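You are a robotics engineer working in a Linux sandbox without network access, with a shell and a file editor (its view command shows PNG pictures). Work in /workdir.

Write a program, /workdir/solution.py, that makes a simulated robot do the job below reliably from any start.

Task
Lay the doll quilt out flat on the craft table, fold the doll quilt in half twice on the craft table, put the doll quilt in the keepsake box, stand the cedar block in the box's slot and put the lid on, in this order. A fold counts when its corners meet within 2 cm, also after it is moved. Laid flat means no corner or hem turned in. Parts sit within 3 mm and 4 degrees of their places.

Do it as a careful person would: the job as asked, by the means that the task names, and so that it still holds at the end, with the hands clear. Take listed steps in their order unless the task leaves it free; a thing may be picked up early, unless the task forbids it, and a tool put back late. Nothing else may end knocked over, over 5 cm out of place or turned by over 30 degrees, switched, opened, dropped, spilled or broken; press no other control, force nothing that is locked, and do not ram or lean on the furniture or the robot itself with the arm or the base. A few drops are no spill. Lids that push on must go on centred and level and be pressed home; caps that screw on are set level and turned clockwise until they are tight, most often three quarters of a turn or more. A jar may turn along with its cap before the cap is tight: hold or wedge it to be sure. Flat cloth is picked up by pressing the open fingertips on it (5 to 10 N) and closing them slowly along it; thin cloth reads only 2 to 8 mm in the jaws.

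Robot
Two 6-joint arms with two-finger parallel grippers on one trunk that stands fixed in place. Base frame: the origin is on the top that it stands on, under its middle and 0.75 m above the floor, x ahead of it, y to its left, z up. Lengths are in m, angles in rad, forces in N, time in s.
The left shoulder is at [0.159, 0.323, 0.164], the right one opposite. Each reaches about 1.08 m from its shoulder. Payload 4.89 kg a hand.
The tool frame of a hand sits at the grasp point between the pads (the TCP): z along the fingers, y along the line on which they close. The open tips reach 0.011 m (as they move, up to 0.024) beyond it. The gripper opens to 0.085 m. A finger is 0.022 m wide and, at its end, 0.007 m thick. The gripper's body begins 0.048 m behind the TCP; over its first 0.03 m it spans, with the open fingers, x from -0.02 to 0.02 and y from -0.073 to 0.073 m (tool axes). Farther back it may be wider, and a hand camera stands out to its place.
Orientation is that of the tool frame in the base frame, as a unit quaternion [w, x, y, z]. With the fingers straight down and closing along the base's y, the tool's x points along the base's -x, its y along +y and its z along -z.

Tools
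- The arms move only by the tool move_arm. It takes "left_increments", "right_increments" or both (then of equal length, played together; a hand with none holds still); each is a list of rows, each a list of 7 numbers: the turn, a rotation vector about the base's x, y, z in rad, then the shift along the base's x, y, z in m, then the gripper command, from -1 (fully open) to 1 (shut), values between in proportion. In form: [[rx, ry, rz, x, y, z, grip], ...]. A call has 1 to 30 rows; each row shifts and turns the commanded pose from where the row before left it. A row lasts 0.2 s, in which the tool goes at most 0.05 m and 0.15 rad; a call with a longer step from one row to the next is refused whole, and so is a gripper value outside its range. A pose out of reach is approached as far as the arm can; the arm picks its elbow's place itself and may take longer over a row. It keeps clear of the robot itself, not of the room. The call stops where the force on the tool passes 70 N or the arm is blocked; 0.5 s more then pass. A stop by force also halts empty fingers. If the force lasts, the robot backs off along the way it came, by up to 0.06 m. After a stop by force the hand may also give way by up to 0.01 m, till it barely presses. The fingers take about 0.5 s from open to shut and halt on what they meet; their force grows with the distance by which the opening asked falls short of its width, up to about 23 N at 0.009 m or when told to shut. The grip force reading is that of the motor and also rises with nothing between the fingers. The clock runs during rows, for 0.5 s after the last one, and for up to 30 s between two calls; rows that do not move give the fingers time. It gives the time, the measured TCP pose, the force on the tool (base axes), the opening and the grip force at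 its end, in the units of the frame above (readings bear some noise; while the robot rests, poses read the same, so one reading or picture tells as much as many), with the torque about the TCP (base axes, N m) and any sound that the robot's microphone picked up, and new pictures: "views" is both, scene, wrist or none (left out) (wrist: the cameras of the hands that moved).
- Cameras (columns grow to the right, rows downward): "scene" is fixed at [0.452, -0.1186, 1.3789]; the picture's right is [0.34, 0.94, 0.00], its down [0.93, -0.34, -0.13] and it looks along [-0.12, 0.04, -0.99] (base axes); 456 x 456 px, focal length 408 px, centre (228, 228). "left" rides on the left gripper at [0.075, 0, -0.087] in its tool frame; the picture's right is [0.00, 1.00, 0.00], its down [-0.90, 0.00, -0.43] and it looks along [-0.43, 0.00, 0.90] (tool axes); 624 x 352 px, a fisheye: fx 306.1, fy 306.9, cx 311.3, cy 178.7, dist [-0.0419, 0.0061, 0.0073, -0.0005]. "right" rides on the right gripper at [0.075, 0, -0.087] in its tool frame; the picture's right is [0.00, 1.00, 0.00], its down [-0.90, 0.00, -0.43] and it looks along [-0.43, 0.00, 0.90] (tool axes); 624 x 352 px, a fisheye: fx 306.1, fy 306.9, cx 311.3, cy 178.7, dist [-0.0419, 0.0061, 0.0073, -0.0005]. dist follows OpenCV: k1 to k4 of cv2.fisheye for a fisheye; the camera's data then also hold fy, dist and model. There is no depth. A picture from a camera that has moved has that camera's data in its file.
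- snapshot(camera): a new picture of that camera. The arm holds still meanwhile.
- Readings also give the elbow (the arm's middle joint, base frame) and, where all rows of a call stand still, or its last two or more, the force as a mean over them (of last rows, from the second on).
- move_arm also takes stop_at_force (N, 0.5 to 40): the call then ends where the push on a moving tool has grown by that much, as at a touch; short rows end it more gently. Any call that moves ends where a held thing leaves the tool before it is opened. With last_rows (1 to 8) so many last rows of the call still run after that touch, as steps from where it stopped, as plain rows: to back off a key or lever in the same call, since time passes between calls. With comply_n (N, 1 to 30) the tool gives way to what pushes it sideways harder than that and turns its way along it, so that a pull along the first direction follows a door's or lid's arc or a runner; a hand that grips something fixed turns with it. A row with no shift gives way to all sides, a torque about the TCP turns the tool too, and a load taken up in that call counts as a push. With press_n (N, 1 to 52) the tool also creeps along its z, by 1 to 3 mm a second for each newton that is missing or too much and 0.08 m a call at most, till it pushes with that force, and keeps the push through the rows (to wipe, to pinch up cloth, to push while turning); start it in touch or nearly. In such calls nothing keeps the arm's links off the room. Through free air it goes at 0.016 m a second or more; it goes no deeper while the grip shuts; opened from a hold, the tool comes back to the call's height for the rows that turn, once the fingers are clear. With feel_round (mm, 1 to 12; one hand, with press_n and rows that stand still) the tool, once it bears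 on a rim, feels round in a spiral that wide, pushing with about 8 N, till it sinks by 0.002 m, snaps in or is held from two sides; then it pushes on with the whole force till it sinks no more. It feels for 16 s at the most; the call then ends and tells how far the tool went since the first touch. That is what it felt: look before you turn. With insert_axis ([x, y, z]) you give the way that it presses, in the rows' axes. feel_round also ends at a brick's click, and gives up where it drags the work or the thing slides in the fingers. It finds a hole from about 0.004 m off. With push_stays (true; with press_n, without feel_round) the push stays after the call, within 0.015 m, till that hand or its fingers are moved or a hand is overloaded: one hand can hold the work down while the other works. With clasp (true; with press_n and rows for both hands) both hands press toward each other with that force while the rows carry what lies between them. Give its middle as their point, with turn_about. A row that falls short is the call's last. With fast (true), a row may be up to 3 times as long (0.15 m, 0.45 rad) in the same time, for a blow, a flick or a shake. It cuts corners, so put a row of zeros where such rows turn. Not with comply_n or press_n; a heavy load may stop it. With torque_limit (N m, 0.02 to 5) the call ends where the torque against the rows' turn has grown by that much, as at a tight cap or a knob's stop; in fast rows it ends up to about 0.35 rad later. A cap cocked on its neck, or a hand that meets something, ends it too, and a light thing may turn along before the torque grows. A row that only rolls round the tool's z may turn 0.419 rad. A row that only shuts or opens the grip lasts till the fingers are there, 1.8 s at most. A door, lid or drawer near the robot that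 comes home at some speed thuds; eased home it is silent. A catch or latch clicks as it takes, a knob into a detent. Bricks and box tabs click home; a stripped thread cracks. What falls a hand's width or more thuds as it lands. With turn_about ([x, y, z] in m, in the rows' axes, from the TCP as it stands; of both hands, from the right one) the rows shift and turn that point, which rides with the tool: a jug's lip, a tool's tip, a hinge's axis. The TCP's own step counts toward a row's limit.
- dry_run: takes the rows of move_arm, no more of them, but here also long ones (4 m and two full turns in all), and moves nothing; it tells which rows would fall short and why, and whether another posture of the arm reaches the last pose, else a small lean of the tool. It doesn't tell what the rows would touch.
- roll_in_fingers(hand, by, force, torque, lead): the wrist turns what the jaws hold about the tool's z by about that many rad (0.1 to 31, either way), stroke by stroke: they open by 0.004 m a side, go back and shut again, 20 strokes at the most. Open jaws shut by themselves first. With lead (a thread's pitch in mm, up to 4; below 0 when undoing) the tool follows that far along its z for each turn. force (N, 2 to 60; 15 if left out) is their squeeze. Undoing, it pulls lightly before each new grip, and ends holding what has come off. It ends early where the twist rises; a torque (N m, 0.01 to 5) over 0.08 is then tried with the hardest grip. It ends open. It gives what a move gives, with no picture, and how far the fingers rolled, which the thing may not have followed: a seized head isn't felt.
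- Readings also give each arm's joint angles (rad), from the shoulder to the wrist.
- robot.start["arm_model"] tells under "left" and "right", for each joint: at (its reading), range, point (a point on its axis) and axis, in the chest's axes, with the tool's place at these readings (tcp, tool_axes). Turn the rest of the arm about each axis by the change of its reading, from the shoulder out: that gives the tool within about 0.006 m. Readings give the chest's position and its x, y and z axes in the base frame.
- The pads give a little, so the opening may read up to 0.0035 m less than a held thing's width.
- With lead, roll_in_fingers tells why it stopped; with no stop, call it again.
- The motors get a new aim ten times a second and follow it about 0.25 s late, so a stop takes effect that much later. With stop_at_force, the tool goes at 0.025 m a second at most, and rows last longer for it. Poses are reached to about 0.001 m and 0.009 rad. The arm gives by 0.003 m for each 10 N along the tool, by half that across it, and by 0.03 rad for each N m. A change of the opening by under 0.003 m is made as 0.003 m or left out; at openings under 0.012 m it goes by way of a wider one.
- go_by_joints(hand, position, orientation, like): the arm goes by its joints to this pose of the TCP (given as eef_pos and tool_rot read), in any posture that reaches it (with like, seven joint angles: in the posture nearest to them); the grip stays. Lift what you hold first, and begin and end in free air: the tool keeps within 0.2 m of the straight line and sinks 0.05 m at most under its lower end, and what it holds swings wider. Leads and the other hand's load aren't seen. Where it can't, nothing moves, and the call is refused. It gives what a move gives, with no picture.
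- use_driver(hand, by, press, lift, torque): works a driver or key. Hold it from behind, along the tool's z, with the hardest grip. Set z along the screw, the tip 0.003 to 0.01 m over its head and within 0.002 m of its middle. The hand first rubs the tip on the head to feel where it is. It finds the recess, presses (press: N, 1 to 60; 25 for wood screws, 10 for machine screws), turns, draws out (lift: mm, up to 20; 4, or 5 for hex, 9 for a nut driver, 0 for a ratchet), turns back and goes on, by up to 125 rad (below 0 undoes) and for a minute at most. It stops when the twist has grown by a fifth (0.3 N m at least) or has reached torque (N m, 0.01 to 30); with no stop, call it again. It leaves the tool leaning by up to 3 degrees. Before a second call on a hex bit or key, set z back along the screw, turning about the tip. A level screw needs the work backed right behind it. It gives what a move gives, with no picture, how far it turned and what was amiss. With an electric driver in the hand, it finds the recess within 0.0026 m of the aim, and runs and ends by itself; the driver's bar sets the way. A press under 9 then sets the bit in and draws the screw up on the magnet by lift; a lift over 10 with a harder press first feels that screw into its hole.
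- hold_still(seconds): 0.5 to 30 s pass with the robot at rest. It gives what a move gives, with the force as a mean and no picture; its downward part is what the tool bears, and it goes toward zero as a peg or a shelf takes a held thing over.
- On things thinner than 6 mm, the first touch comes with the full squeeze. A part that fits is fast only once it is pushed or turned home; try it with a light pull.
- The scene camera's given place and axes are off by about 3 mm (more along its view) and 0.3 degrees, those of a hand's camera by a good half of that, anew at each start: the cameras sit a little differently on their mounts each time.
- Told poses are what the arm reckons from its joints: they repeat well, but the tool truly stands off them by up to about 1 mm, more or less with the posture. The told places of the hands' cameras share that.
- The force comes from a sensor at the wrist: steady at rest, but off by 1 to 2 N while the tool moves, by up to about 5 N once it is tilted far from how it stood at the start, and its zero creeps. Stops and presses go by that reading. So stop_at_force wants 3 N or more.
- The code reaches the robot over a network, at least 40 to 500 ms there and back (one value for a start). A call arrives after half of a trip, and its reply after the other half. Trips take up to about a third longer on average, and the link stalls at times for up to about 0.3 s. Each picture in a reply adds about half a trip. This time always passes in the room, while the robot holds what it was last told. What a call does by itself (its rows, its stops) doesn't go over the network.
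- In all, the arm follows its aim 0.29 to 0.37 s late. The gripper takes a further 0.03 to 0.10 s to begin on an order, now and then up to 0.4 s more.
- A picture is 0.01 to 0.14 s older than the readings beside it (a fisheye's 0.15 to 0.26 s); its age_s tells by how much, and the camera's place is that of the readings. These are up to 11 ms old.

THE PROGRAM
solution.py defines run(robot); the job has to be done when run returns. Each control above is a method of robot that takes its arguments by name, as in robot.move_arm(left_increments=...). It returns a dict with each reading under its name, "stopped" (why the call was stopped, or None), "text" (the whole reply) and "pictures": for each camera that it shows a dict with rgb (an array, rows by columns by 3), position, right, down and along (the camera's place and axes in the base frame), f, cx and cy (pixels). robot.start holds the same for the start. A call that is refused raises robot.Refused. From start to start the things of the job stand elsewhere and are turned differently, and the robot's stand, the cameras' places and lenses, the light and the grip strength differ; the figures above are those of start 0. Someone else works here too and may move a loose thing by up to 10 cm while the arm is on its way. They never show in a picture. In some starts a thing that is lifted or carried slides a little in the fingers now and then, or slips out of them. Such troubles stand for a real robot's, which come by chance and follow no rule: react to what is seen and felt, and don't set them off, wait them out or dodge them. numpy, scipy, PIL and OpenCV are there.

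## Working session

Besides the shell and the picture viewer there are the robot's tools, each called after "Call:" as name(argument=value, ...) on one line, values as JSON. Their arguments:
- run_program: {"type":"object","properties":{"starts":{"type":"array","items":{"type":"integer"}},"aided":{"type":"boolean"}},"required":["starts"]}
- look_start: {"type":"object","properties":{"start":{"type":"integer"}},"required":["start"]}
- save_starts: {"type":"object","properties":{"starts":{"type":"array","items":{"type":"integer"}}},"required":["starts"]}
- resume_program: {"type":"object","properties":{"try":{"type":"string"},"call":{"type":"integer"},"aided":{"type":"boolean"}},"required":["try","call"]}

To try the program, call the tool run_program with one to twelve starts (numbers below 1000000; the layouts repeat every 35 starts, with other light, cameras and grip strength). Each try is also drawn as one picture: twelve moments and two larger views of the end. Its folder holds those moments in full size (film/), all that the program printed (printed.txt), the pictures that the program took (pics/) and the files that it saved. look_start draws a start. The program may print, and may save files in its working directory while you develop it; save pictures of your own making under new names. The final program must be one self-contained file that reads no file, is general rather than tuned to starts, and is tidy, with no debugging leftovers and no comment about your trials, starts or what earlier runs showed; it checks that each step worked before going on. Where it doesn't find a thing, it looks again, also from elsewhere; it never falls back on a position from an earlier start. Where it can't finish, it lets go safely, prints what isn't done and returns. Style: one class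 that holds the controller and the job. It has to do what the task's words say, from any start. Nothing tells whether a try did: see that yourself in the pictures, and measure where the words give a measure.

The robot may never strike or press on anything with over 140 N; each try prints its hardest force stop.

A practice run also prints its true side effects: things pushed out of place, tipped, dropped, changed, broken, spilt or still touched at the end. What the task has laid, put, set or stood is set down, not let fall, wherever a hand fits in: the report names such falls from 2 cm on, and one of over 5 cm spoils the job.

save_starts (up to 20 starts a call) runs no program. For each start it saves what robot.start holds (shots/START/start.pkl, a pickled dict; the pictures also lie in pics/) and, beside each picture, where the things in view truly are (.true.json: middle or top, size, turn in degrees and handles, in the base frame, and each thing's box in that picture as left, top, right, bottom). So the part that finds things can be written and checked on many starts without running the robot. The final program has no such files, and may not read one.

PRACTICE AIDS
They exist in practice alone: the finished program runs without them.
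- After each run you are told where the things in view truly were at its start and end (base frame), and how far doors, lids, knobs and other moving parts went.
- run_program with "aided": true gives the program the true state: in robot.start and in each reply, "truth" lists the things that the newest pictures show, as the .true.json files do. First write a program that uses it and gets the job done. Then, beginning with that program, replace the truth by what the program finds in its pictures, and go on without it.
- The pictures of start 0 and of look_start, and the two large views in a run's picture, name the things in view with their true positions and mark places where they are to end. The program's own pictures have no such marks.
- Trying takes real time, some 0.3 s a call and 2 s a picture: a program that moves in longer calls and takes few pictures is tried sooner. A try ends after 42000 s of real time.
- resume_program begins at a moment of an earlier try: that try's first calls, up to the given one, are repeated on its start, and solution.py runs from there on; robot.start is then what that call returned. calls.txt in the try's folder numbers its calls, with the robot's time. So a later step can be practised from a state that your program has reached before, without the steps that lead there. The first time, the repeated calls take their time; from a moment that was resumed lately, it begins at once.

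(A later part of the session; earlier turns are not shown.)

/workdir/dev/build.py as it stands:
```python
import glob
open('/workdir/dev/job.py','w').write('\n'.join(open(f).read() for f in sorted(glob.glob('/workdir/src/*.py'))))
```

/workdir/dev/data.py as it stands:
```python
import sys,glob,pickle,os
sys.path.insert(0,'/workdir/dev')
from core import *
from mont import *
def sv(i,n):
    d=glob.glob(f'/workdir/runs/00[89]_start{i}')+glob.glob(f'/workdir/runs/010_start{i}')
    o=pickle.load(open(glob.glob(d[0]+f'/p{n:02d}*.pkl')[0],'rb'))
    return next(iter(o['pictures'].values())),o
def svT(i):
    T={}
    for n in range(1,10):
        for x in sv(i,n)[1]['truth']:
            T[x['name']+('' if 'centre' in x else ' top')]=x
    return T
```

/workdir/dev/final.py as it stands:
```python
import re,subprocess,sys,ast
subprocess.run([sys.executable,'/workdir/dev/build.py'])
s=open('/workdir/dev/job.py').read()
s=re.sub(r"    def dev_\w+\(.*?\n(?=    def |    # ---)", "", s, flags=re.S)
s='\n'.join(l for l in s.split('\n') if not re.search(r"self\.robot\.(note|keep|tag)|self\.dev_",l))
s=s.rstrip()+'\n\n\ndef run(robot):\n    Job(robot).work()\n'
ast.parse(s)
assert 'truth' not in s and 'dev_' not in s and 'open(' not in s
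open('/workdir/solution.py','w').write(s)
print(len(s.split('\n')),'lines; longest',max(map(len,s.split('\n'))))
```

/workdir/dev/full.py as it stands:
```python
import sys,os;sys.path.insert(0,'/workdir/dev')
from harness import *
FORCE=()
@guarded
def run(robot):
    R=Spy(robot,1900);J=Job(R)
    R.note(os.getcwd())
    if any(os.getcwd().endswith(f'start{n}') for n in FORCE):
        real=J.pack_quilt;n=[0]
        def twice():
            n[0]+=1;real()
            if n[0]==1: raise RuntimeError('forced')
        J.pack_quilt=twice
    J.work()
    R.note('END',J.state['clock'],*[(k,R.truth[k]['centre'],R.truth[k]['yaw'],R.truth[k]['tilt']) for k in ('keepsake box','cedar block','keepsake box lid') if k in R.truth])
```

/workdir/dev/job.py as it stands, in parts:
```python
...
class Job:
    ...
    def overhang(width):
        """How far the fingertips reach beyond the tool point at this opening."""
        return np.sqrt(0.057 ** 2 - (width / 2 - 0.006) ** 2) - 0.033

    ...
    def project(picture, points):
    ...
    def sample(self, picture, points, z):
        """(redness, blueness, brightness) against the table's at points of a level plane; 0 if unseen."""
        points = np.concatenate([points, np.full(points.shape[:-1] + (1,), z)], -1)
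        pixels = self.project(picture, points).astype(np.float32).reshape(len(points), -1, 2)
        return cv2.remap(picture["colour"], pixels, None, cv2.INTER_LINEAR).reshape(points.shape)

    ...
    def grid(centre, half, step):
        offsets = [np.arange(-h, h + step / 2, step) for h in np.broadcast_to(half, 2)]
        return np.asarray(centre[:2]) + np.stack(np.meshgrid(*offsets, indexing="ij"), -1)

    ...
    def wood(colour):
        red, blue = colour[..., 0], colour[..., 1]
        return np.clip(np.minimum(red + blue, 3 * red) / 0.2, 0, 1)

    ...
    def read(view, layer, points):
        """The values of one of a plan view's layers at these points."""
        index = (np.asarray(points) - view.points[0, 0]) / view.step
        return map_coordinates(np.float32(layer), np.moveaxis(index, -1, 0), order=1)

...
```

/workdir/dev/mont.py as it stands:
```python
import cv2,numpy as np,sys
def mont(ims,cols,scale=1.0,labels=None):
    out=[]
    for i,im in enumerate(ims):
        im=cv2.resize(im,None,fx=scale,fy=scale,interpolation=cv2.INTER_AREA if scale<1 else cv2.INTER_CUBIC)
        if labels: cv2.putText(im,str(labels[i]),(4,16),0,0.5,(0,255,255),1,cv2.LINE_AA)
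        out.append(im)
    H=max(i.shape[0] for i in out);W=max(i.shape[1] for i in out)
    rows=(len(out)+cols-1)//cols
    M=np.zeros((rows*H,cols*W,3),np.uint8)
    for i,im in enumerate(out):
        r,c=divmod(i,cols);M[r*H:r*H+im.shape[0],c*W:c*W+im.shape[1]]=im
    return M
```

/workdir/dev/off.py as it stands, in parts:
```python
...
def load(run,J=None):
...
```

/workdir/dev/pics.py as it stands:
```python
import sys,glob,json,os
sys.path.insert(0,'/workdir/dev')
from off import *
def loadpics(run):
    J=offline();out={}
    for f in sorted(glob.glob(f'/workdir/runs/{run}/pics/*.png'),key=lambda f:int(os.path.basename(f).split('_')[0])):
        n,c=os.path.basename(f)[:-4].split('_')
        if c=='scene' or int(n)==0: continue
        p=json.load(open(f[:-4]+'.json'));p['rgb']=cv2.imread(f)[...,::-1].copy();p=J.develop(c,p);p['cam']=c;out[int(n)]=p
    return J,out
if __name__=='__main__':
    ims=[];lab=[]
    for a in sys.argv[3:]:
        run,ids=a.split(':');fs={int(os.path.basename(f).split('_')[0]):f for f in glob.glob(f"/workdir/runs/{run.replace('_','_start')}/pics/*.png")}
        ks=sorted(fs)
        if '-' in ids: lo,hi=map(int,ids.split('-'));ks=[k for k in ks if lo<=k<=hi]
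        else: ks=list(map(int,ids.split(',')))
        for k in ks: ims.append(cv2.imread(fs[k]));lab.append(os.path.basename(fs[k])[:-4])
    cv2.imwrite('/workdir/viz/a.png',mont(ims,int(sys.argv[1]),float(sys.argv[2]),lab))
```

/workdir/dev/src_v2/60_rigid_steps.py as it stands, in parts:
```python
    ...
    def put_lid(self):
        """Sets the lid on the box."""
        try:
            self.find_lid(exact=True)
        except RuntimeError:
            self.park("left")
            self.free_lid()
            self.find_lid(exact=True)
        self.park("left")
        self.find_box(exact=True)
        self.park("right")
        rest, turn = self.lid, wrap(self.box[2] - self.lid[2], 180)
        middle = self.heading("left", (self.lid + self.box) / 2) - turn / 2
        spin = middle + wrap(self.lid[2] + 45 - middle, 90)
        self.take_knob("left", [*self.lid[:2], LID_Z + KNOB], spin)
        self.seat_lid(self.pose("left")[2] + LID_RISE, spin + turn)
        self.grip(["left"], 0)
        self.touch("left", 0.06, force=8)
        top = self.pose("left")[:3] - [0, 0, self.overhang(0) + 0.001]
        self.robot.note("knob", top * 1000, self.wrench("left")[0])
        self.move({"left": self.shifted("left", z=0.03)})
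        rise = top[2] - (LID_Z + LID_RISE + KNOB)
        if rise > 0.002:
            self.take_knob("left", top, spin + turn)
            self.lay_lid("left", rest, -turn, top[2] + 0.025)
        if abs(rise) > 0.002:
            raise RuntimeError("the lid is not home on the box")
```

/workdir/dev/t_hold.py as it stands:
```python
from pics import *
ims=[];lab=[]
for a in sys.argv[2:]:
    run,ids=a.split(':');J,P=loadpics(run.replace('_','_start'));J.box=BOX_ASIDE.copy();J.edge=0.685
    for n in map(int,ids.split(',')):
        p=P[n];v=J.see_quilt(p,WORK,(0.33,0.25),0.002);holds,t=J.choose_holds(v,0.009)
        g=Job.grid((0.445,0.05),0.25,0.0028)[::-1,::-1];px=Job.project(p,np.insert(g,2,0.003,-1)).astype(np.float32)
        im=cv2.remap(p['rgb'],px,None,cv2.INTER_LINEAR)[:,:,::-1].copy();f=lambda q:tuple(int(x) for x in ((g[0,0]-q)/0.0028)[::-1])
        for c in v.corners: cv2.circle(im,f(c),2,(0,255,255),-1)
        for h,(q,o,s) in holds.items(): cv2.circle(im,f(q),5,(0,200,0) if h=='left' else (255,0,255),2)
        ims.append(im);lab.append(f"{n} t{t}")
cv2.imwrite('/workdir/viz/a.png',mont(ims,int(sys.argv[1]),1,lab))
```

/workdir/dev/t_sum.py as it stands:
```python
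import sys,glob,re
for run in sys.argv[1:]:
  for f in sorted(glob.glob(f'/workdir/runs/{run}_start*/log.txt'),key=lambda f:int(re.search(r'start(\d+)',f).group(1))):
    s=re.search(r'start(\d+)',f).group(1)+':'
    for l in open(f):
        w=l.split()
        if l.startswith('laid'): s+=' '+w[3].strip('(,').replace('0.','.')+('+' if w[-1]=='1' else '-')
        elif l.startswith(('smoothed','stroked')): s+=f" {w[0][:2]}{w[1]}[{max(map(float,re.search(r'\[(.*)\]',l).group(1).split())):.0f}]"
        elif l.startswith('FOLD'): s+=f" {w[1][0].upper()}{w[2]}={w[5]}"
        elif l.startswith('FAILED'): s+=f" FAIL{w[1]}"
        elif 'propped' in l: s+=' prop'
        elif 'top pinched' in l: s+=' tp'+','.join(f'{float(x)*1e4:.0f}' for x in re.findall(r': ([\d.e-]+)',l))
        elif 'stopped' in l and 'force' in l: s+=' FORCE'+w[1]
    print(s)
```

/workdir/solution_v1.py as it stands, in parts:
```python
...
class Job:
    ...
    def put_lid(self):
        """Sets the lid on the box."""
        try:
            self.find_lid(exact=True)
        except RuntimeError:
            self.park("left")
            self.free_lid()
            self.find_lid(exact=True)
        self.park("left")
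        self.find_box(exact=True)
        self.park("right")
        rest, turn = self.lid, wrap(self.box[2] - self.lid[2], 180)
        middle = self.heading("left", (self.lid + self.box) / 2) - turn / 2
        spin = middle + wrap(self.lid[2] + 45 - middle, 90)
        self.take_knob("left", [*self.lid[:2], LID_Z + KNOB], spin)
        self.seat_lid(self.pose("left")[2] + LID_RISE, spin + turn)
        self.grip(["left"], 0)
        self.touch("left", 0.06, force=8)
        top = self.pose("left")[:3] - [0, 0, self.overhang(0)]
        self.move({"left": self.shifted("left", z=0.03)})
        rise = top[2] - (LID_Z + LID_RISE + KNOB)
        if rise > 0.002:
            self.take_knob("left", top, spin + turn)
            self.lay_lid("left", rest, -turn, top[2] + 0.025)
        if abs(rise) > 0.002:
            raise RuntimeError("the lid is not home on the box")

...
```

```bash
cd /workdir && tail -75 runs/127_start122/calls.txt | awk '{printf "%s:%s:%s ", $1,$2,substr($4,1,4)}'; echo; tail -45 runs/127_start117/calls.txt | awk '{printf "%s:%s:%s ", $1,$2,substr($4,1,4)}'; ls runs/127_start123/pics | grep png | sort -n | awk -F_ '$1>440 && $1<1600 {printf "%s ", $1}'
```

```text
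481:1153.1:hold 482:1153.3:snap 483:1159.8:move 484:1161.1:hold 485:1161.3:snap 486:1165.6:move 487:1168.6:move 488:1171.0:move 489:1173.0:move 490:1179.8:move 491:1184.2:move 492:1186.1:move 493:1189.7:move 494:1192.1:move 495:1193.5:move 496:1195.7:move 497:1197.3:move 498:1199.3:move 499:1202.1:move 500:1203.2:move 501:1204.6:move 502:1207.0:move 503:1208.8:move 504:1215.6:move 505:1220.0:move 506:1221.9:move 507:1223.7:move 508:1225.3:move 509:1228.2:move 510:1230.0:move 511:1231.6:move 512:1232.6:move 513:1233.6:move 514:1235.2:move 515:1236.8:move 516:1238.4:move 517:1242.0:move 518:1243.2:hold 519:1243.5:snap 520:1247.4:move 521:1252.8:move 522:1254.0:hold 523:1254.2:snap 524:1257.4:move 525:1258.6:hold 526:1258.8:snap 527:1265.3:move 528:1266.6:hold 529:1266.8:snap 530:1270.8:move 531:1274.4:move 532:1275.6:hold 533:1275.8:snap 534:1282.0:move 535:1283.2:hold 536:1283.4:snap 537:1289.9:move 538:1291.2:hold 539:1291.4:snap 540:1295.7:move 541:1298.9:move 542:1301.3:move 543:1303.3:move 544:1310.1:move 545:1314.5:move 546:1316.4:move 547:1320.0:move 548:1322.4:move 549:1323.8:move 550:1325.6:move 551:1327.2:move 552:1329.4:move 553:1332.4:move 554:1333.4:move 555:1338.8:move 
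997:2407.7:move 998:2408.7:move 999:2410.2:move 1000:2411.8:move 1001:2417.0:move 1002:2421.2:move 1003:2422.4:hold 1004:2422.6:snap 1005:2426.7:move 1006:2430.2:move 1007:2431.4:hold 1008:2431.6:snap 1009:2438.7:move 1010:2440.8:move 1011:2442.0:hold 1012:2442.2:snap 1013:2448.5:move 1014:2449.7:hold 1015:2449.9:snap 1016:2453.0:move 1017:2456.8:move 1018:2457.9:hold 1019:2458.1:snap 1020:2462.2:move 1021:2463.4:hold 1022:2463.5:snap 1023:2470.0:move 1024:2471.2:hold 1025:2471.4:snap 1026:2477.3:move 1027:2481.1:move 1028:2483.4:move 1029:2485.4:move 1030:2492.2:move 1031:2493.8:move 1032:2495.4:move 1033:2499.0:move 1034:2501.3:move 1035:2502.7:move 1036:2504.5:move 1037:2506.1:move 1038:2508.0:move 1039:2511.1:move 1040:2512.1:move 1041:2517.6:move 457 460 470 474 478 483 498 502 506 508 532 542 545 549 551 565 588 598 601 605 607 632 643 646 650 652 677 681 691 695 698 702 707 709 733 744 747 751 753 775 786 789 793 795 822 832 835 839 841 865 875 878 882 884 907 918 925 928 932 934 959 969 981 984 988 990 1015 1025 1037 1047 1052 1055 1058 1060 1082 1092 1095 1099 1101 1126 1136 1139 1143 1145 1172 1182 1194 1197 1201 1203 1229 1239 1242 1246 1248 1274 1285 1297 1300 1304 1306 1330 1340 1349 1353 1356 1360 1364 1366 1389 1399 1407 1410 1414 1416 1442 1452 1460 1463 1467 1469 1493 1503 1511 1514 1518 1520 1543 1553 1556 1560 1562 1587 1597 
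```

```bash
cd /workdir && python - <<'E'
f='src/60_rigid_steps.py';s=open(f).read()
s=s.replace("[0, 0, self.overhang(0) + 0.001]","[0, 0, self.overhang(0)]")
s=s.replace("if abs(rise) > 0.002:","if not -0.005 < rise <= 0.002:")
open(f,'w').write(s)
E
python dev/build.py; cd dev && python t_hold.py 6 127_123:545,601,646,698,747,789,835,878,928,984,1095,1197
```

```text
(no output)
```

View /workdir/viz/a.png

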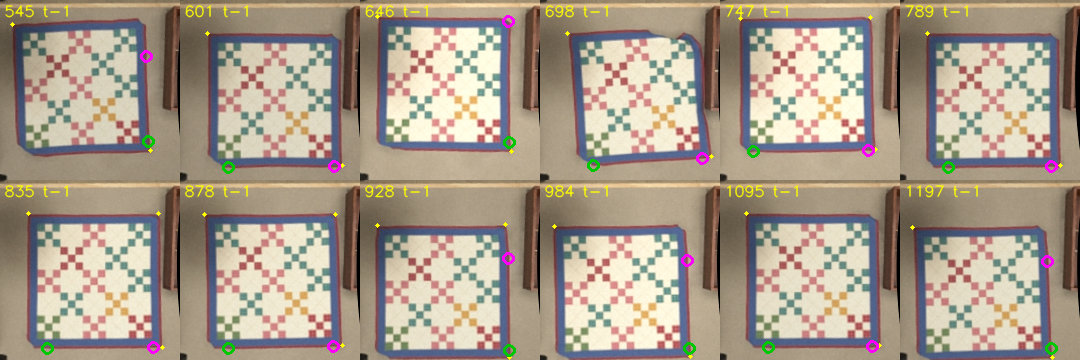

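```bash
cd /workdir && cp dev/full.py solution.py
```

```text
(no output)
```

Call:
run_program(starts=[124,125,126,127,128,129,130,131,132,133,134,135], aided=true)

```text
start 124: the program ran to its end; ended at 931 s after 379 calls; force stops 0; side effects: none; picture: runs/129_start124/film.png
truly, at the start (base frame, m): doll quilt middle [0.447, 0.012, 0.02], its own corners [[0.46, -0.017, 0.001], [0.529, 0.107, 0.016], [0.442, 0.121, 0.001], [0.358, -0.118, 0.002]], 27% lying open; craft table top [0.34, 0.05, 0.0], turned 90.0 degrees; keepsake box top [0.512, -0.262, 0.006], turned 19.0 degrees; keepsake box middle [0.506, -0.244, 0.032], turned 19.0 degrees; cedar block middle [0.734, 0.35, 0.009], turned -127.0 degrees; keepsake box lid middle [0.435, 0.432, 0.022], turned -98.0 degrees; cedar block board middle [0.671, 0.325, 0.004], turned 105.0 degrees
truly, at the end (base frame, m): craft table top [0.34, 0.05, 0.0], turned 90.0 degrees; keepsake box middle [0.505, -0.238, 0.032], turned 18.0 degrees; keepsake box lid middle [0.505, -0.239, 0.079], turned -162.0 degrees; cedar block board middle [0.671, 0.326, 0.004], turned 105.0 degrees
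Spreading the quilt again: stopped in row 17 (left hand): the arm was blocked (arm near the other arm); the commanded pose is now the measured one
Done.

start 125: the program ran to its end; ended at 959 s after 418 calls; force stops 2, the hardest at 80 N; side effects: none; picture: runs/129_start125/film.png
truly, at the start (base frame, m): doll quilt middle [0.347, 0.113, 0.019], its own corners [[0.367, 0.079, 0.001], [0.445, 0.156, 0.001], [0.338, 0.2, 0.001], [0.242, 0.004, 0.004]], 32% lying open; craft table top [0.29, 0.1, 0.0], turned 90.0 degrees; keepsake box top [0.473, -0.226, 0.006], turned -21.0 degrees; keepsake box middle [0.48, -0.209, 0.032], turned -21.0 degrees; cedar block middle [0.63, 0.367, 0.028], turned 113.0 degrees; keepsake box lid middle [0.353, 0.488, 0.022], turned -139.0 degrees
truly, at the end (base frame, m): doll quilt middle [0.474, -0.219, 0.009], its own corners [[0.42, -0.105, 0.008], [0.427, -0.11, 0.007], [0.43, -0.099, 0.011], [0.418, -0.106, 0.009]], 27% lying open; craft table top [0.29, 0.1, 0.0], turned 90.0 degrees; keepsake box middle [0.482, -0.21, 0.032], turned -20.0 degrees; cedar block middle [0.523, -0.095, 0.028], turned 160.0 degrees; keepsake box lid middle [0.481, -0.21, 0.079], turned 160.0 degrees; cedar block board middle [0.629, 0.427, 0.004], turned 93.0 degrees
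Done.

start 126: the program ran to its end; ended at 1901 s after 847 calls; force stops 1, the hardest at 115 N; side effects: keepsake box is still touched; doll quilt is still touched; picture: runs/129_start126/film.png
truly, at the start (base frame, m): doll quilt middle [0.422, 0.058, 0.022], its own corners [[0.437, 0.019, 0.001], [0.509, 0.132, 0.001], [0.433, 0.197, 0.014], [0.334, -0.059, 0.002]], 27% lying open; craft table top [0.34, 0.05, 0.0], turned 90.0 degrees; keepsake box top [0.476, -0.249, 0.006], turned -84.0 degrees; keepsake box middle [0.495, -0.247, 0.032], turned -84.0 degrees; cedar block middle [0.697, 0.37, 0.03], turned 172.0 degrees; keepsake box lid middle [0.471, 0.289, 0.022], turned 6.0 degrees; cedar block board middle [0.669, 0.372, 0.004], turned 93.0 degrees
truly, at the end (base frame, m): doll quilt middle [0.437, 0.064, 0.013], its own corners [[0.577, -0.112, 0.007], [0.25, -0.098, 0.001], [0.28, 0.268, 0.001], [0.649, 0.21, 0.006]], 89% lying open; craft table top [0.34, 0.05, 0.0], turned 90.0 degrees; keepsake box top [0.529, -0.21, 0.006], turned -5.0 degrees; keepsake box middle [0.53, -0.191, 0.032], turned -5.0 degrees; cedar block middle [0.697, 0.37, 0.03], turned 172.0 degrees; keepsake box lid middle [0.329, 0.55, 0.022], turned 0.0 degrees; cedar block board middle [0.669, 0.372, 0.004], turned 93.0 degrees
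Failed: the quilt's corners do not meet
Spreading the quilt again: the hem is not where it was seen
Failed: the quilt's corners do not meet
Spreading the quilt again: stopped in row 24 (right hand): the force on the tool passed its limit at 115 N (the readings are from after the stop); the commanded pose is now the measured one
Spreading the quilt again: a hand did not reach its pose
Spreading the quilt again: the hem is not where it was seen
EXC TimeoutError('time cap') ['smooth:891', 'drag:871', 'try_move:164', 'play:146', 'f:17']

start 127: the program ran to its end; ended at 753 s after 334 calls; force stops 0; side effects: none; picture: runs/129_start127/film.png
truly, at the start (base frame, m): doll quilt middle [0.388, 0.017, 0.022], its own corners [[0.415, -0.006, 0.001], [0.481, 0.122, 0.014], [0.345, 0.116, 0.001], [0.326, -0.105, 0.001]], 28% lying open; craft table top [0.34, 0.05, 0.0], turned 90.0 degrees; keepsake box top [0.524, -0.206, 0.006], turned 81.0 degrees; keepsake box middle [0.505, -0.203, 0.032], turned 81.0 degrees; cedar block middle [0.698, 0.339, 0.03], turned -77.0 degrees; keepsake box lid middle [0.436, 0.449, 0.022], turned 91.0 degrees
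truly, at the end (base frame, m): craft table top [0.34, 0.05, 0.0], turned 90.0 degrees; keepsake box middle [0.507, -0.198, 0.032], turned 80.0 degrees; keepsake box lid middle [0.507, -0.199, 0.079], turned 80.0 degrees; cedar block board middle [0.665, 0.369, 0.004], turned 97.0 degrees
Failed: stopped in row 8 (left hand): the held thing left the tool; the commanded pose is now the measured one
Done.

start 128: the program ran to its end; ended at 900 s after 389 calls; force stops 0; side effects: none; picture: runs/129_start128/film.png
truly, at the start (base frame, m): doll quilt middle [0.428, 0.017, 0.021], its own corners [[0.452, -0.014, 0.001], [0.538, 0.069, 0.002], [0.425, 0.085, 0.001], [0.358, -0.1, 0.002]], 30% lying open; craft table top [0.34, 0.05, 0.0], turned 90.0 degrees; keepsake box top [0.532, -0.269, 0.006], turned -18.0 degrees; keepsake box middle [0.538, -0.251, 0.032], turned -18.0 degrees; cedar block middle [0.7, 0.442, 0.009], turned 175.0 degrees; keepsake box lid middle [0.433, 0.442, 0.022], turned -168.0 degrees; cedar block board middle [0.65, 0.364, 0.004], turned 79.0 degrees
truly, at the end (base frame, m): craft table top [0.34, 0.05, 0.0], turned 90.0 degrees; keepsake box middle [0.533, -0.256, 0.032], turned -14.0 degrees; keepsake box lid middle [0.533, -0.256, 0.079], turned 166.0 degrees; cedar block board middle [0.65, 0.364, 0.004], turned 79.0 degrees
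Done.

start 129: the program ran to its end; ended at 1116 s after 448 calls; force stops 0; side effects: none; picture: runs/129_start129/film.png
truly, at the start (base frame, m): doll quilt middle [0.47, 0.09, 0.022], its own corners [[0.489, 0.061, 0.001], [0.555, 0.187, 0.012], [0.491, 0.204, 0.001], [0.387, 0.016, 0.003]], 25% lying open; craft table top [0.34, 0.05, 0.0], turned 90.0 degrees; keepsake box top [0.551, -0.253, 0.006], turned -12.0 degrees; keepsake box middle [0.555, -0.234, 0.032], turned -12.0 degrees; cedar block middle [0.686, 0.367, 0.03], turned 96.0 degrees; keepsake box lid middle [0.401, 0.431, 0.022], turned -117.0 degrees; cedar block board middle [0.654, 0.357, 0.004], turned 76.0 degrees
truly, at the end (base frame, m): craft table top [0.34, 0.05, 0.0], turned 90.0 degrees; keepsake box middle [0.551, -0.232, 0.032], turned -10.0 degrees; keepsake box lid middle [0.55, -0.232, 0.079], turned -10.0 degrees; cedar block board middle [0.654, 0.357, 0.004], turned 76.0 degrees
Done.

start 130: the program ran to its end; ended at 1106 s after 409 calls; force stops 0; side effects: none; picture: runs/129_start130/film.png
truly, at the start (base frame, m): doll quilt middle [0.417, 0.044, 0.02], its own corners [[0.438, 0.013, 0.001], [0.511, 0.098, 0.007], [0.396, 0.168, 0.001], [0.307, -0.068, 0.002]], 28% lying open; craft table top [0.34, 0.05, 0.0], turned 90.0 degrees; keepsake box top [0.467, -0.24, 0.006], turned -86.0 degrees; keepsake box middle [0.486, -0.239, 0.032], turned -86.0 degrees; cedar block middle [0.605, 0.406, 0.009], turned 96.0 degrees; keepsake box lid middle [0.407, 0.426, 0.022], turned -162.0 degrees; cedar block board middle [0.679, 0.352, 0.004], turned 98.0 degrees
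truly, at the end (base frame, m): doll quilt middle [0.468, -0.235, 0.01], its own corners [[0.551, -0.139, 0.013], [0.543, -0.134, 0.009], [0.549, -0.139, 0.008], [0.553, -0.145, 0.007]], 26% lying open; craft table top [0.34, 0.05, 0.0], turned 90.0 degrees; keepsake box middle [0.485, -0.23, 0.032], turned -85.0 degrees; cedar block middle [0.606, -0.22, 0.028], turned 95.0 degrees; keepsake box lid middle [0.484, -0.231, 0.079], turned 95.0 degrees; cedar block board middle [0.679, 0.352, 0.004], turned 98.0 degrees
Failed: stopped in row 5 (left hand): the held thing left the tool; the commanded pose is now the measured one
Done.

start 131: the program ran to its end; ended at 965 s after 399 calls; force stops 0; side effects: none; picture: runs/129_start131/film.png
truly, at the start (base frame, m): doll quilt middle [0.477, 0.092, 0.02], its own corners [[0.492, 0.048, 0.001], [0.572, 0.166, 0.016], [0.513, 0.234, 0.001], [0.388, 0.005, 0.005]], 31% lying open; craft table top [0.29, 0.1, 0.0], turned 90.0 degrees; keepsake box top [0.486, -0.168, 0.006], turned -16.0 degrees; keepsake box middle [0.491, -0.149, 0.032], turned -16.0 degrees; cedar block middle [0.681, 0.455, 0.009], turned -63.0 degrees; keepsake box lid middle [0.38, 0.484, 0.022], turned 99.0 degrees; cedar block board middle [0.612, 0.438, 0.004], turned 96.0 degrees
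truly, at the end (base frame, m): craft table top [0.29, 0.1, 0.0], turned 90.0 degrees; keepsake box middle [0.487, -0.15, 0.032], turned -14.0 degrees; keepsake box lid middle [0.487, -0.15, 0.079], turned 166.0 degrees; cedar block board middle [0.612, 0.438, 0.004], turned 96.0 degrees
Failed: stopped in row 15 (right hand): the held thing left the tool; the commanded pose is now the measured one
Failed: stopped in row 19 (right hand): the held thing left the tool; the commanded pose is now the measured one
Done.

start 132: the program ran to its end; ended at 1125 s after 482 calls; force stops 0; side effects: none; picture: runs/129_start132/film.png
truly, at the start (base frame, m): doll quilt middle [0.377, 0.151, 0.026], its own corners [[0.394, 0.124, 0.001], [0.467, 0.248, 0.014], [0.379, 0.25, 0.001], [0.316, 0.055, 0.003]], 22% lying open; craft table top [0.29, 0.1, 0.0], turned 90.0 degrees; keepsake box top [0.475, -0.304, 0.006], turned 93.0 degrees; keepsake box middle [0.456, -0.305, 0.032], turned 93.0 degrees; cedar block middle [0.594, 0.458, 0.03], turned -154.0 degrees; keepsake box lid middle [0.371, 0.472, 0.022], turned 167.0 degrees; cedar block board middle [0.597, 0.452, 0.004], turned 69.0 degrees
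truly, at the end (base frame, m): doll quilt middle [0.477, -0.301, 0.01], its own corners [[0.564, -0.205, 0.015], [0.557, -0.214, 0.007], [0.559, -0.207, 0.009], [0.552, -0.202, 0.015]], 26% lying open; craft table top [0.29, 0.1, 0.0], turned 90.0 degrees; keepsake box middle [0.46, -0.298, 0.032], turned 94.0 degrees; cedar block middle [0.338, -0.308, 0.028], turned 94.0 degrees; keepsake box lid middle [0.459, -0.298, 0.079], turned 94.0 degrees; cedar block board middle [0.597, 0.452, 0.004], turned 69.0 degrees
Spreading the quilt again: the hem is not where it was seen
Failed: stopped in row 5 (right hand): the held thing left the tool; the commanded pose is now the measured one
Failed: the cedar block is not in the fingers
Done.

start 133: the program ran to its end; ended at 1541 s after 644 calls; force stops 0; side effects: none; picture: runs/129_start133/film.png
truly, at the start (base frame, m): doll quilt middle [0.355, 0.069, 0.024], its own corners [[0.38, 0.041, 0.001], [0.452, 0.135, 0.012], [0.328, 0.18, 0.001], [0.336, -0.036, 0.002]], 21% lying open; craft table top [0.29, 0.1, 0.0], turned 90.0 degrees; keepsake box top [0.483, -0.188, 0.006], turned 92.0 degrees; keepsake box middle [0.464, -0.189, 0.032], turned 92.0 degrees; cedar block middle [0.547, 0.337, 0.009], turned -62.0 degrees; keepsake box lid middle [0.352, 0.474, 0.022], turned 102.0 degrees
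truly, at the end (base frame, m): craft table top [0.29, 0.1, 0.0], turned 90.0 degrees; keepsake box middle [0.468, -0.184, 0.032], turned 93.0 degrees; keepsake box lid middle [0.468, -0.185, 0.079], turned 93.0 degrees; cedar block board middle [0.614, 0.392, 0.004], turned 84.0 degrees
Done.

start 134: the program ran to its end; ended at 1110 s after 445 calls; force stops 0; side effects: none; picture: runs/129_start134/film.png
truly, at the start (base frame, m): doll quilt middle [0.446, 0.144, 0.023], its own corners [[0.459, 0.111, 0.001], [0.554, 0.213, 0.015], [0.463, 0.222, 0.001], [0.365, 0.061, 0.004]], 26% lying open; craft table top [0.29, 0.1, 0.0], turned 90.0 degrees; keepsake box top [0.432, -0.247, 0.006], turned 1.0 degrees; keepsake box middle [0.432, -0.228, 0.032], turned 1.0 degrees; cedar block middle [0.652, 0.371, 0.03], turned 115.0 degrees; keepsake box lid middle [0.367, 0.468, 0.022], turned 35.0 degrees; cedar block board middle [0.628, 0.415, 0.004], turned 86.0 degrees
truly, at the end (base frame, m): doll quilt middle [0.433, -0.237, 0.01], its own corners [[0.344, -0.147, 0.01], [0.35, -0.149, 0.007], [0.351, -0.143, 0.016], [0.346, -0.15, 0.011]], 27% lying open; craft table top [0.29, 0.1, 0.0], turned 90.0 degrees; keepsake box middle [0.435, -0.228, 0.032], turned 1.0 degrees; keepsake box lid middle [0.435, -0.227, 0.079], turned 1.0 degrees; cedar block board middle [0.628, 0.415, 0.004], turned 86.0 degrees
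Failed: stopped in row 9 (right hand): the held thing left the tool; the commanded pose is now the measured one
Failed: the cedar block is not in the fingers
Done.

start 135: the program ran to its end; ended at 244 s after 133 calls; force stops 0; side effects: none; picture: runs/129_start135/film.png
truly, at the start (base frame, m): doll quilt middle [0.475, 0.082, 0.021], its own corners [[0.492, 0.044, 0.001], [0.585, 0.103, 0.002], [0.505, 0.143, 0.001], [0.376, 0.038, 0.001]], 28% lying open; craft table top [0.29, 0.1, 0.0], turned 90.0 degrees; keepsake box top [0.45, -0.246, 0.006], turned -71.0 degrees; keepsake box middle [0.468, -0.24, 0.032], turned -71.0 degrees; cedar block middle [0.628, 0.393, 0.03], turned -36.0 degrees; keepsake box lid middle [0.355, 0.468, 0.022], turned -142.0 degrees
truly, at the end (base frame, m): doll quilt middle [0.475, 0.082, 0.021], its own corners [[0.492, 0.044, 0.001], [0.585, 0.103, 0.002], [0.505, 0.143, 0.001], [0.376, 0.038, 0.001]], 28% lying open; craft table top [0.29, 0.1, 0.0], turned 90.0 degrees; keepsake box top [0.519, -0.304, 0.006], turned -13.0 degrees; keepsake box middle [0.524, -0.286, 0.032], turned -13.0 degrees; cedar block middle [0.628, 0.393, 0.03], turned -36.0 degrees; keepsake box lid middle [0.355, 0.468, 0.022], turned -142.0 degrees; cedar block board middle [0.626, 0.438, 0.004], turned 83.0 degrees
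Failed: the box was not found
Failed: the box was not found
Failed: the box was not found
Failed: the box was not found
Failed: the box was not found
Failed: the box was not found
Not done: laying the quilt flat, folding it twice and putting it in the box; standing the cedar block in the slot; putting the lid on
```

```bash
cd /workdir && python dev/final.py && python dev/t_sum.py 129; cat runs/129_start135/log.txt | cut -c1-200; ls runs/129_start135/*.pkl | xargs -n1 basename | tr '\n' ' '; sed -n 1,95p src/40_find_rigid.py
```

```text
1315 lines; longest 123
124: .39+ tp19 .53- .85+ 1.0- sm19[6] tp26,26 H24=16 Q37=13 B49=12
125: .42- .43- FORCE17 .93+ sm21[370] FORCE25 .99- sm27[9] tp24,24 H32=17 Q45=16 B57=14
126: .98- sm14[6] tp24,24 H19=6 Q32=47 FAIL32 tp72 .25+ .32- .32- .34- tp36 .26+ .32+ .29+ .68- .98+ sm76[9] tp24,24 H81=8 Q94=125 FAIL94 tp65 .36- .73+ FORCE100 .9- sm108[370] .86-
127: .95- sm11[6] tp24,27 H16=10 Q29=9 B41=9 FAIL65
128: .72- .88+ sm15[370] .99- sm20[3] tp29,25 H25=6 Q38=39 B50=11
129: .31- .92- sm14[370] 1.0- sm20[16] st22[370] 1.0- sm28[10] st29[5] tp23,23 H34=7 Q47=13 B59=10
130: FAIL4 .96- sm12[370] .98- sm17[370] 1.0- sm22[7] tp24,24 H27=3 Q40=16 B52=15
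131: .98- sm11[4] tp23,23 H16=5 Q29=11 B41=11 FAIL55 FAIL63
132: tp44 .33+ .63- .97+ sm20[10] st22[7] tp24,24 H27=14 Q40=16 B52=16 FAIL66 FAIL74
133: .66+ .85- .89+ .89+ .9+ .85+ .89- .9+ .89- .9+ .98- sm54[5] tp23,23 H59=10 Q72=15 B84=16
134: .79- .98+ sm16[7] tp24,24 H21=19 Q34=19 B46=10 FAIL60 FAIL68
135: FAIL6 FAIL10 FAIL14 FAIL18 FAIL22 FAIL26
/workdir/runs/129_start135
  table edge 0.6858000000000001 [ 0.6 -0.1 -0.4]
FAILED 6 70.7 the box was not found
FAILED 10 102.5 the box was not found
FAILED 14 134.3 the box was not found
FAILED 18 166.1 the box was not found
FAILED 22 198.0 the box was not found
FAILED 26 229.8 the box was not found
END 243.7 ('keepsake box', [0.524, -0.286, 0.032], -13.0, 0) ('cedar block', [0.628, 0.393, 0.03], -36.0, 0) ('keepsake box lid', [0.355, 0.468, 0.022], -142.0, 0)
p01_.pkl p02_room.pkl p03_room.pkl p04_room.pkl p05_room.pkl p06_room.pkl p07_room.pkl p08_room.pkl p09_room.pkl p10_room.pkl p11_room.pkl p12_room.pkl p13_room.pkl p14_room.pkl p15_room.pkl p16_room.pkl p17_room.pkl p18_room.pkl p19_room.pkl p20_room.pkl p21_room.pkl p22_room.pkl p23_room.pkl p24_room.pkl p25_room.pkl p26_room.pkl     # ------------------------------------------------------------------ finding box, lid and block

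    def match_outline(self, picture, z, spot):
        """The rough place of the box's or the lid's outline near the spot, or None."""
        points = self.grid(spot, 0.44, 0.005)
        wood = self.wood(self.sample(picture, points, z)) * (points[..., 0] > 0.12)
        offsets = self.grid((0, 0), 0.23, 0.005)
        best, score = None, 0.4
        for yaw in range(0, 180, 5):
            beyond = gap(np.array([0, 0, yaw]), offsets)
            inner, outer = (beyond < 0) & (beyond > -0.03), (beyond > 0) & (beyond < 0.02)
            match = cv2.filter2D(wood, -1, inner / inner.sum() - outer / outer.sum(),
                                 borderType=cv2.BORDER_CONSTANT)
            match[length(points - spot[:2]) > 0.25] = 0
            if match.max() > score:
                best, score = np.array([*points.reshape(-1, 2)[match.argmax()], yaw]), match.max()
        return best

    def fit_outline(self, picture, z, place):
        """Fits the outline's four edges; gives the place and the share of the edges that agree."""
        normals = np.repeat([(1, 0), (-1, 0), (0, 1), (0, -1)], 20, 0)
        tangents = normals[:, ::-1] * [-1, 1]
        edge = (normals + tangents * np.tile(np.linspace(-0.9, 0.9, 20), 4)[:, None]) * BOX_HALF
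        model = np.column_stack([normals, (tangents * -edge).sum(1), np.ones(len(edge))])
        for reach in (0.02, 0.008):
            across = np.arange(-reach, reach, 0.0005)
            points = (edge[:, None, None] + normals[:, None, None] * across[:, None, None]
                      + tangents[:, None, None] * np.linspace(-0.005, 0.005, 7)[:, None])
            colour = self.sample(picture, placed(place, points), z).mean(2)
            profile = np.clip(colour[..., 0] + colour[..., 1], -0.05, 0.35)
            slope = cv2.GaussianBlur(-np.gradient(profile, axis=1), (13, 1), 2.5)
            found = across[slope.argmax(1)]
            fit = least_squares(lambda p: model @ p - found, np.zeros(4), loss="cauchy", f_scale=0.001)
            place = np.array([*placed(place, fit.x[:2]), place[2] + np.degrees(fit.x[2])])
        self.dev_grow = fit.x[3]
        return place, np.mean((np.abs(fit.fun) < 0.002) & (slope.max(1) > 0.005)) * (abs(fit.x[3]) < 0.006)

    def has_knob(self, picture, z, place):
        ring = unit(np.arange(0, 360, 15))[None]
        knob, beside, around = (self.sample(picture, place[:2] + ring * radius, z + KNOB)[0]
                                for radius in (0.009, 0.026, 0.07))
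        return (np.median(beside, 0) - np.median(knob, 0))[:2].sum() > 0.1 and np.mean(self.wood(around) > 0.3) > 0.7

    def toward_slot(self, picture, box):
        """The empty box's place, with the yaw chosen so that the slot lies on its +y side."""
        points = self.grid((0, SLOT_OFFSET), (0.036, 0.007), 0.001)

        def crossings(place):
            shade = np.median(self.sample(picture, placed(place, points), SLOT_Z)[..., 2], 1)
            return np.sum((shade[2:] - shade[:-2]) ** 2)

        return max(box, box + [0, 0, 180], key=crossings)

    def find(self, hand, spot, lid, z, exact=False):
        """The place of the lid or the box whose outline lies at height z, looked for about the spot.

        An exact place is the mean of two views half a turn apart, in which the errors of the
        camera's mounting cancel.
        """
        for step in ((0, 0), (0.06, -0.12), (0.06, 0.12), (0, 0)):
            aim, spin = np.asarray(spot[:2]) + step, None
            for _ in range(3):
                picture = self.look(hand, aim, z + 0.4, spin)
                place = self.match_outline(picture, z, aim)
                if place is None:
                    break
                place, share = self.fit_outline(picture, z, place)
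                if share > 0.6 and length(place[:2] - aim) < 0.07 and self.has_knob(picture, z, place) == lid:
                    if len(spot) > 2:
                        place[2] = spot[2] + wrap(place[2] - spot[2], 180)
                    elif not lid:
                        place = self.toward_slot(picture, place)
                    if not exact:
                        return place
                    views = [self.fit_outline(self.look(hand, place, z + 0.36, place[2] + turn), z, place)
                             for turn in (0, 180)]
                    if min(share for _, share in views) > 0.6:
                        return np.mean([place for place, _ in views], 0)
                aim, spin = place[:2], self.spin_for(hand, place, place[2], 180)
        raise RuntimeError("the %s was not found" % ("lid" if lid else "box"))

    def find_box(self, exact=False):
        self.box = self.find("right", self.box, False, RIM_Z, exact)

    def find_lid(self, exact=False):
        self.lid = self.find("left", self.lid, True, LID_Z, exact)

    def find_knob(self, hand, spot):
        """The top of the lid's knob, which also tells where a lid is that does not lie flat."""
        pictures = [self.look(hand, spot[:2] + 0.07 * unit(turn), 0.38) for turn in (0, 120, 240)]
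        points, levels = self.grid(spot, 0.22, 0.002), np.arange(0.04, 0.115, 0.004)
        radius = length(self.grid((0, 0), 0.04, 0.002))
        knob, around = radius < 0.013, (radius > 0.018) & (radius < 0.04)
        match = np.array([np.min([cv2.filter2D(self.sample(picture, points, z)[..., :2].sum(-1), -1,
                                               around / around.sum() - knob / knob.sum())
```

```bash
cd /workdir && cat dev/multi.py dev/off.py; python dev/multi.py 3 0.7 129_135:1,2,3,4,5,6
```

```text
import sys,glob,pickle,os
sys.path.insert(0,'/workdir/dev')
from mont import *
# multi.py cols scale RUN:ids ...
ims=[];lab=[]
for a in sys.argv[3:]:
    run,ids=a.split(':');d='/workdir/runs/'+run.replace('_','_start')
    fs={int(os.path.basename(f)[1:].split('_')[0]):f for f in glob.glob(d+'/p*.pkl')}
    for n in ids.split(','):
        o=pickle.load(open(fs[int(n)],'rb'));c,p=next(iter(o['pictures'].items()))
        ims.append(p['rgb'][:,:,::-1].copy());lab.append(run+' '+os.path.basename(fs[int(n)])[:-4]+' '+c[0])
cv2.imwrite('/workdir/viz/a.png',mont(ims,int(sys.argv[1]),float(sys.argv[2]),lab))
import sys,glob,pickle,os
sys.path.insert(0,'/workdir/dev')
from harness import *
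from mont import mont
def offline():
    J=Job.__new__(Job);J.tint={};J.random=np.random.default_rng(0);J.box=BOX_ASIDE;J.edge=0.735;return J
def load(run,J=None):
    J=J or offline();out={}
    for f in sorted(glob.glob(f'/workdir/runs/{run}/p*.pkl')):
        o=pickle.load(open(f,'rb'));c,p=next(iter(o['pictures'].items()))
        if c=='scene': continue
        p=J.develop(c,dict(p));p['truth']={t['name']:t for t in o.get('truth') or [] if 'centre' in t};p['tag']=os.path.basename(f)[:-4];p['cam']=c
        out[int(os.path.basename(f)[1:].split('_')[0])]=p
    return J,out
```

View /workdir/viz/a.png

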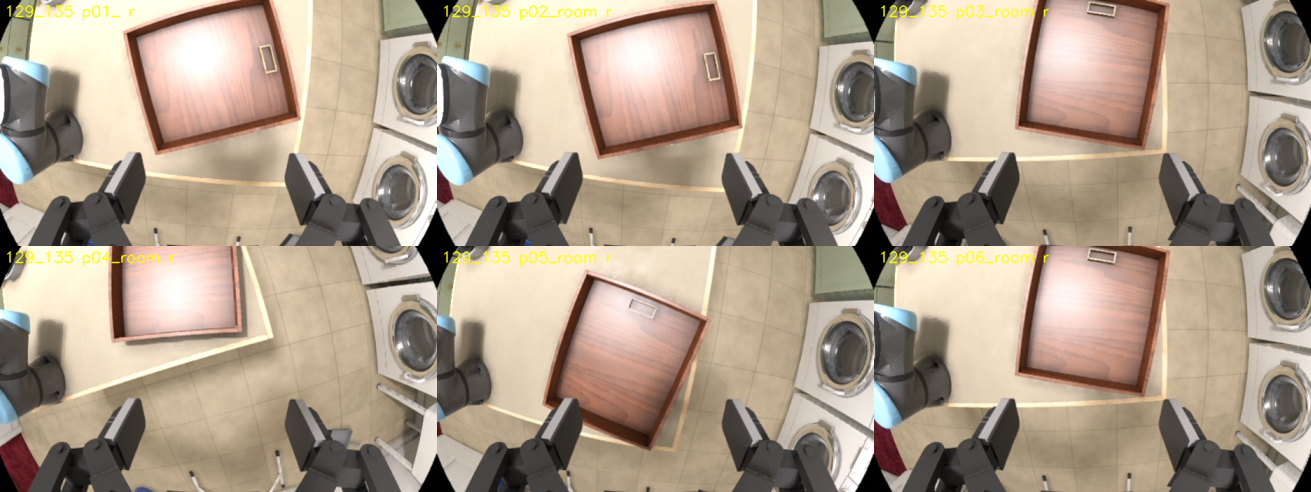

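```bash
cd /workdir/dev && cat > t_135.py <<'E'
from off import *
J,P=load('129_start135');print(J.tint)
p=P[1];raw=dict(p);raw['colour']=p['colour']+J.tint['right']
g=J.grid((0.38, 0.08), (0.28, 0.52), 0.005);seen=J.sample(raw,g,0)
glare=seen[...,0]+seen[...,2]>np.log(254);ok=(seen[...,0]<0.27)&(seen[...,1]<0)&(seen[...,2]>4.2)
print(ok.sum(),(ok&~glare).sum(),np.median(seen[ok],0),np.median(seen[ok&glare],0))
print(p['rgb'][100,120],p['rgb'][30,100],p['rgb'][200,180],P[5]['rgb'][150,100],p['rgb'][170,300],p['rgb'][300,300])
ims=[np.uint8(np.dstack([J.wood(P[n]['colour'])]*3)*255) for n in (1,3,5)]
im=p['rgb'][...,::-1].copy();px=J.project(p,np.insert(g,2,0,-1))[ok&~glare]
for q in px: cv2.circle(im,tuple(int(x) for x in q),1,(255,0,0),-1)
cv2.imwrite('/workdir/viz/a.png',mont(ims+[im],2,0.8,['1','3','5','used']))
E
python t_135.py; ls tintrun | head; cat t_rigid.py
```

```text
{'right': array([ 0.171, -0.11 ,  5.197], dtype=float32)}
7169 2780 [ 0.079 -0.108  5.469] [ 0.049 -0.107  5.523]
[255 243 215] [255 255 237] [251 232 205] [229 212 186] [219 170 152] [174 154 125]
tintrun
import sys,time;sys.path.insert(0,'/workdir/dev')
from data import sv,svT
from job import *
J=Job.__new__(Job);E={0:[],1:[]}
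for i in range(35):
    J.tint={};T=svT(i)
    for lid,n,name,z in((1,2,'keepsake box lid',LID_Z),(0,3,'keepsake box',RIM_Z)):
        p,o=sv(i,n);p=J.develop(str(n),p);t=[x for x in o['truth'] if x['name']==name][-1]
        g=J.match_outline(p,z,np.array(t['centre'][:2])+[0.08,-0.06])
        if g is None: print(i,name,'none');continue
        f,s=J.fit_outline(p,z,g);k=J.has_knob(p,z,f)
        if not lid: f=J.toward_slot(p,f)
        e=[*(f[:2]-t['centre'][:2])*1000,wrap(f[2]-t['yaw'],180 if lid else 360),s,J.dev_grow*1000];E[lid].append(e)
        ring=unit(np.arange(0,360,15))[None];K=[J.sample(p,f[:2]+ring*r,z)[0] for r in(0.007,0.035,0.08)]
        if k!=lid: print(np.round([np.median(x,0) for x in K],2).tolist())
        if k!=lid or s<0.8 or abs(e[2])>1 or np.hypot(*e[:2])>4.5: print(i,name,k,np.round(e,2))
for l in E: print(l,np.round(np.mean(E[l],0),2),np.round(np.std(E[l],0),2))
```

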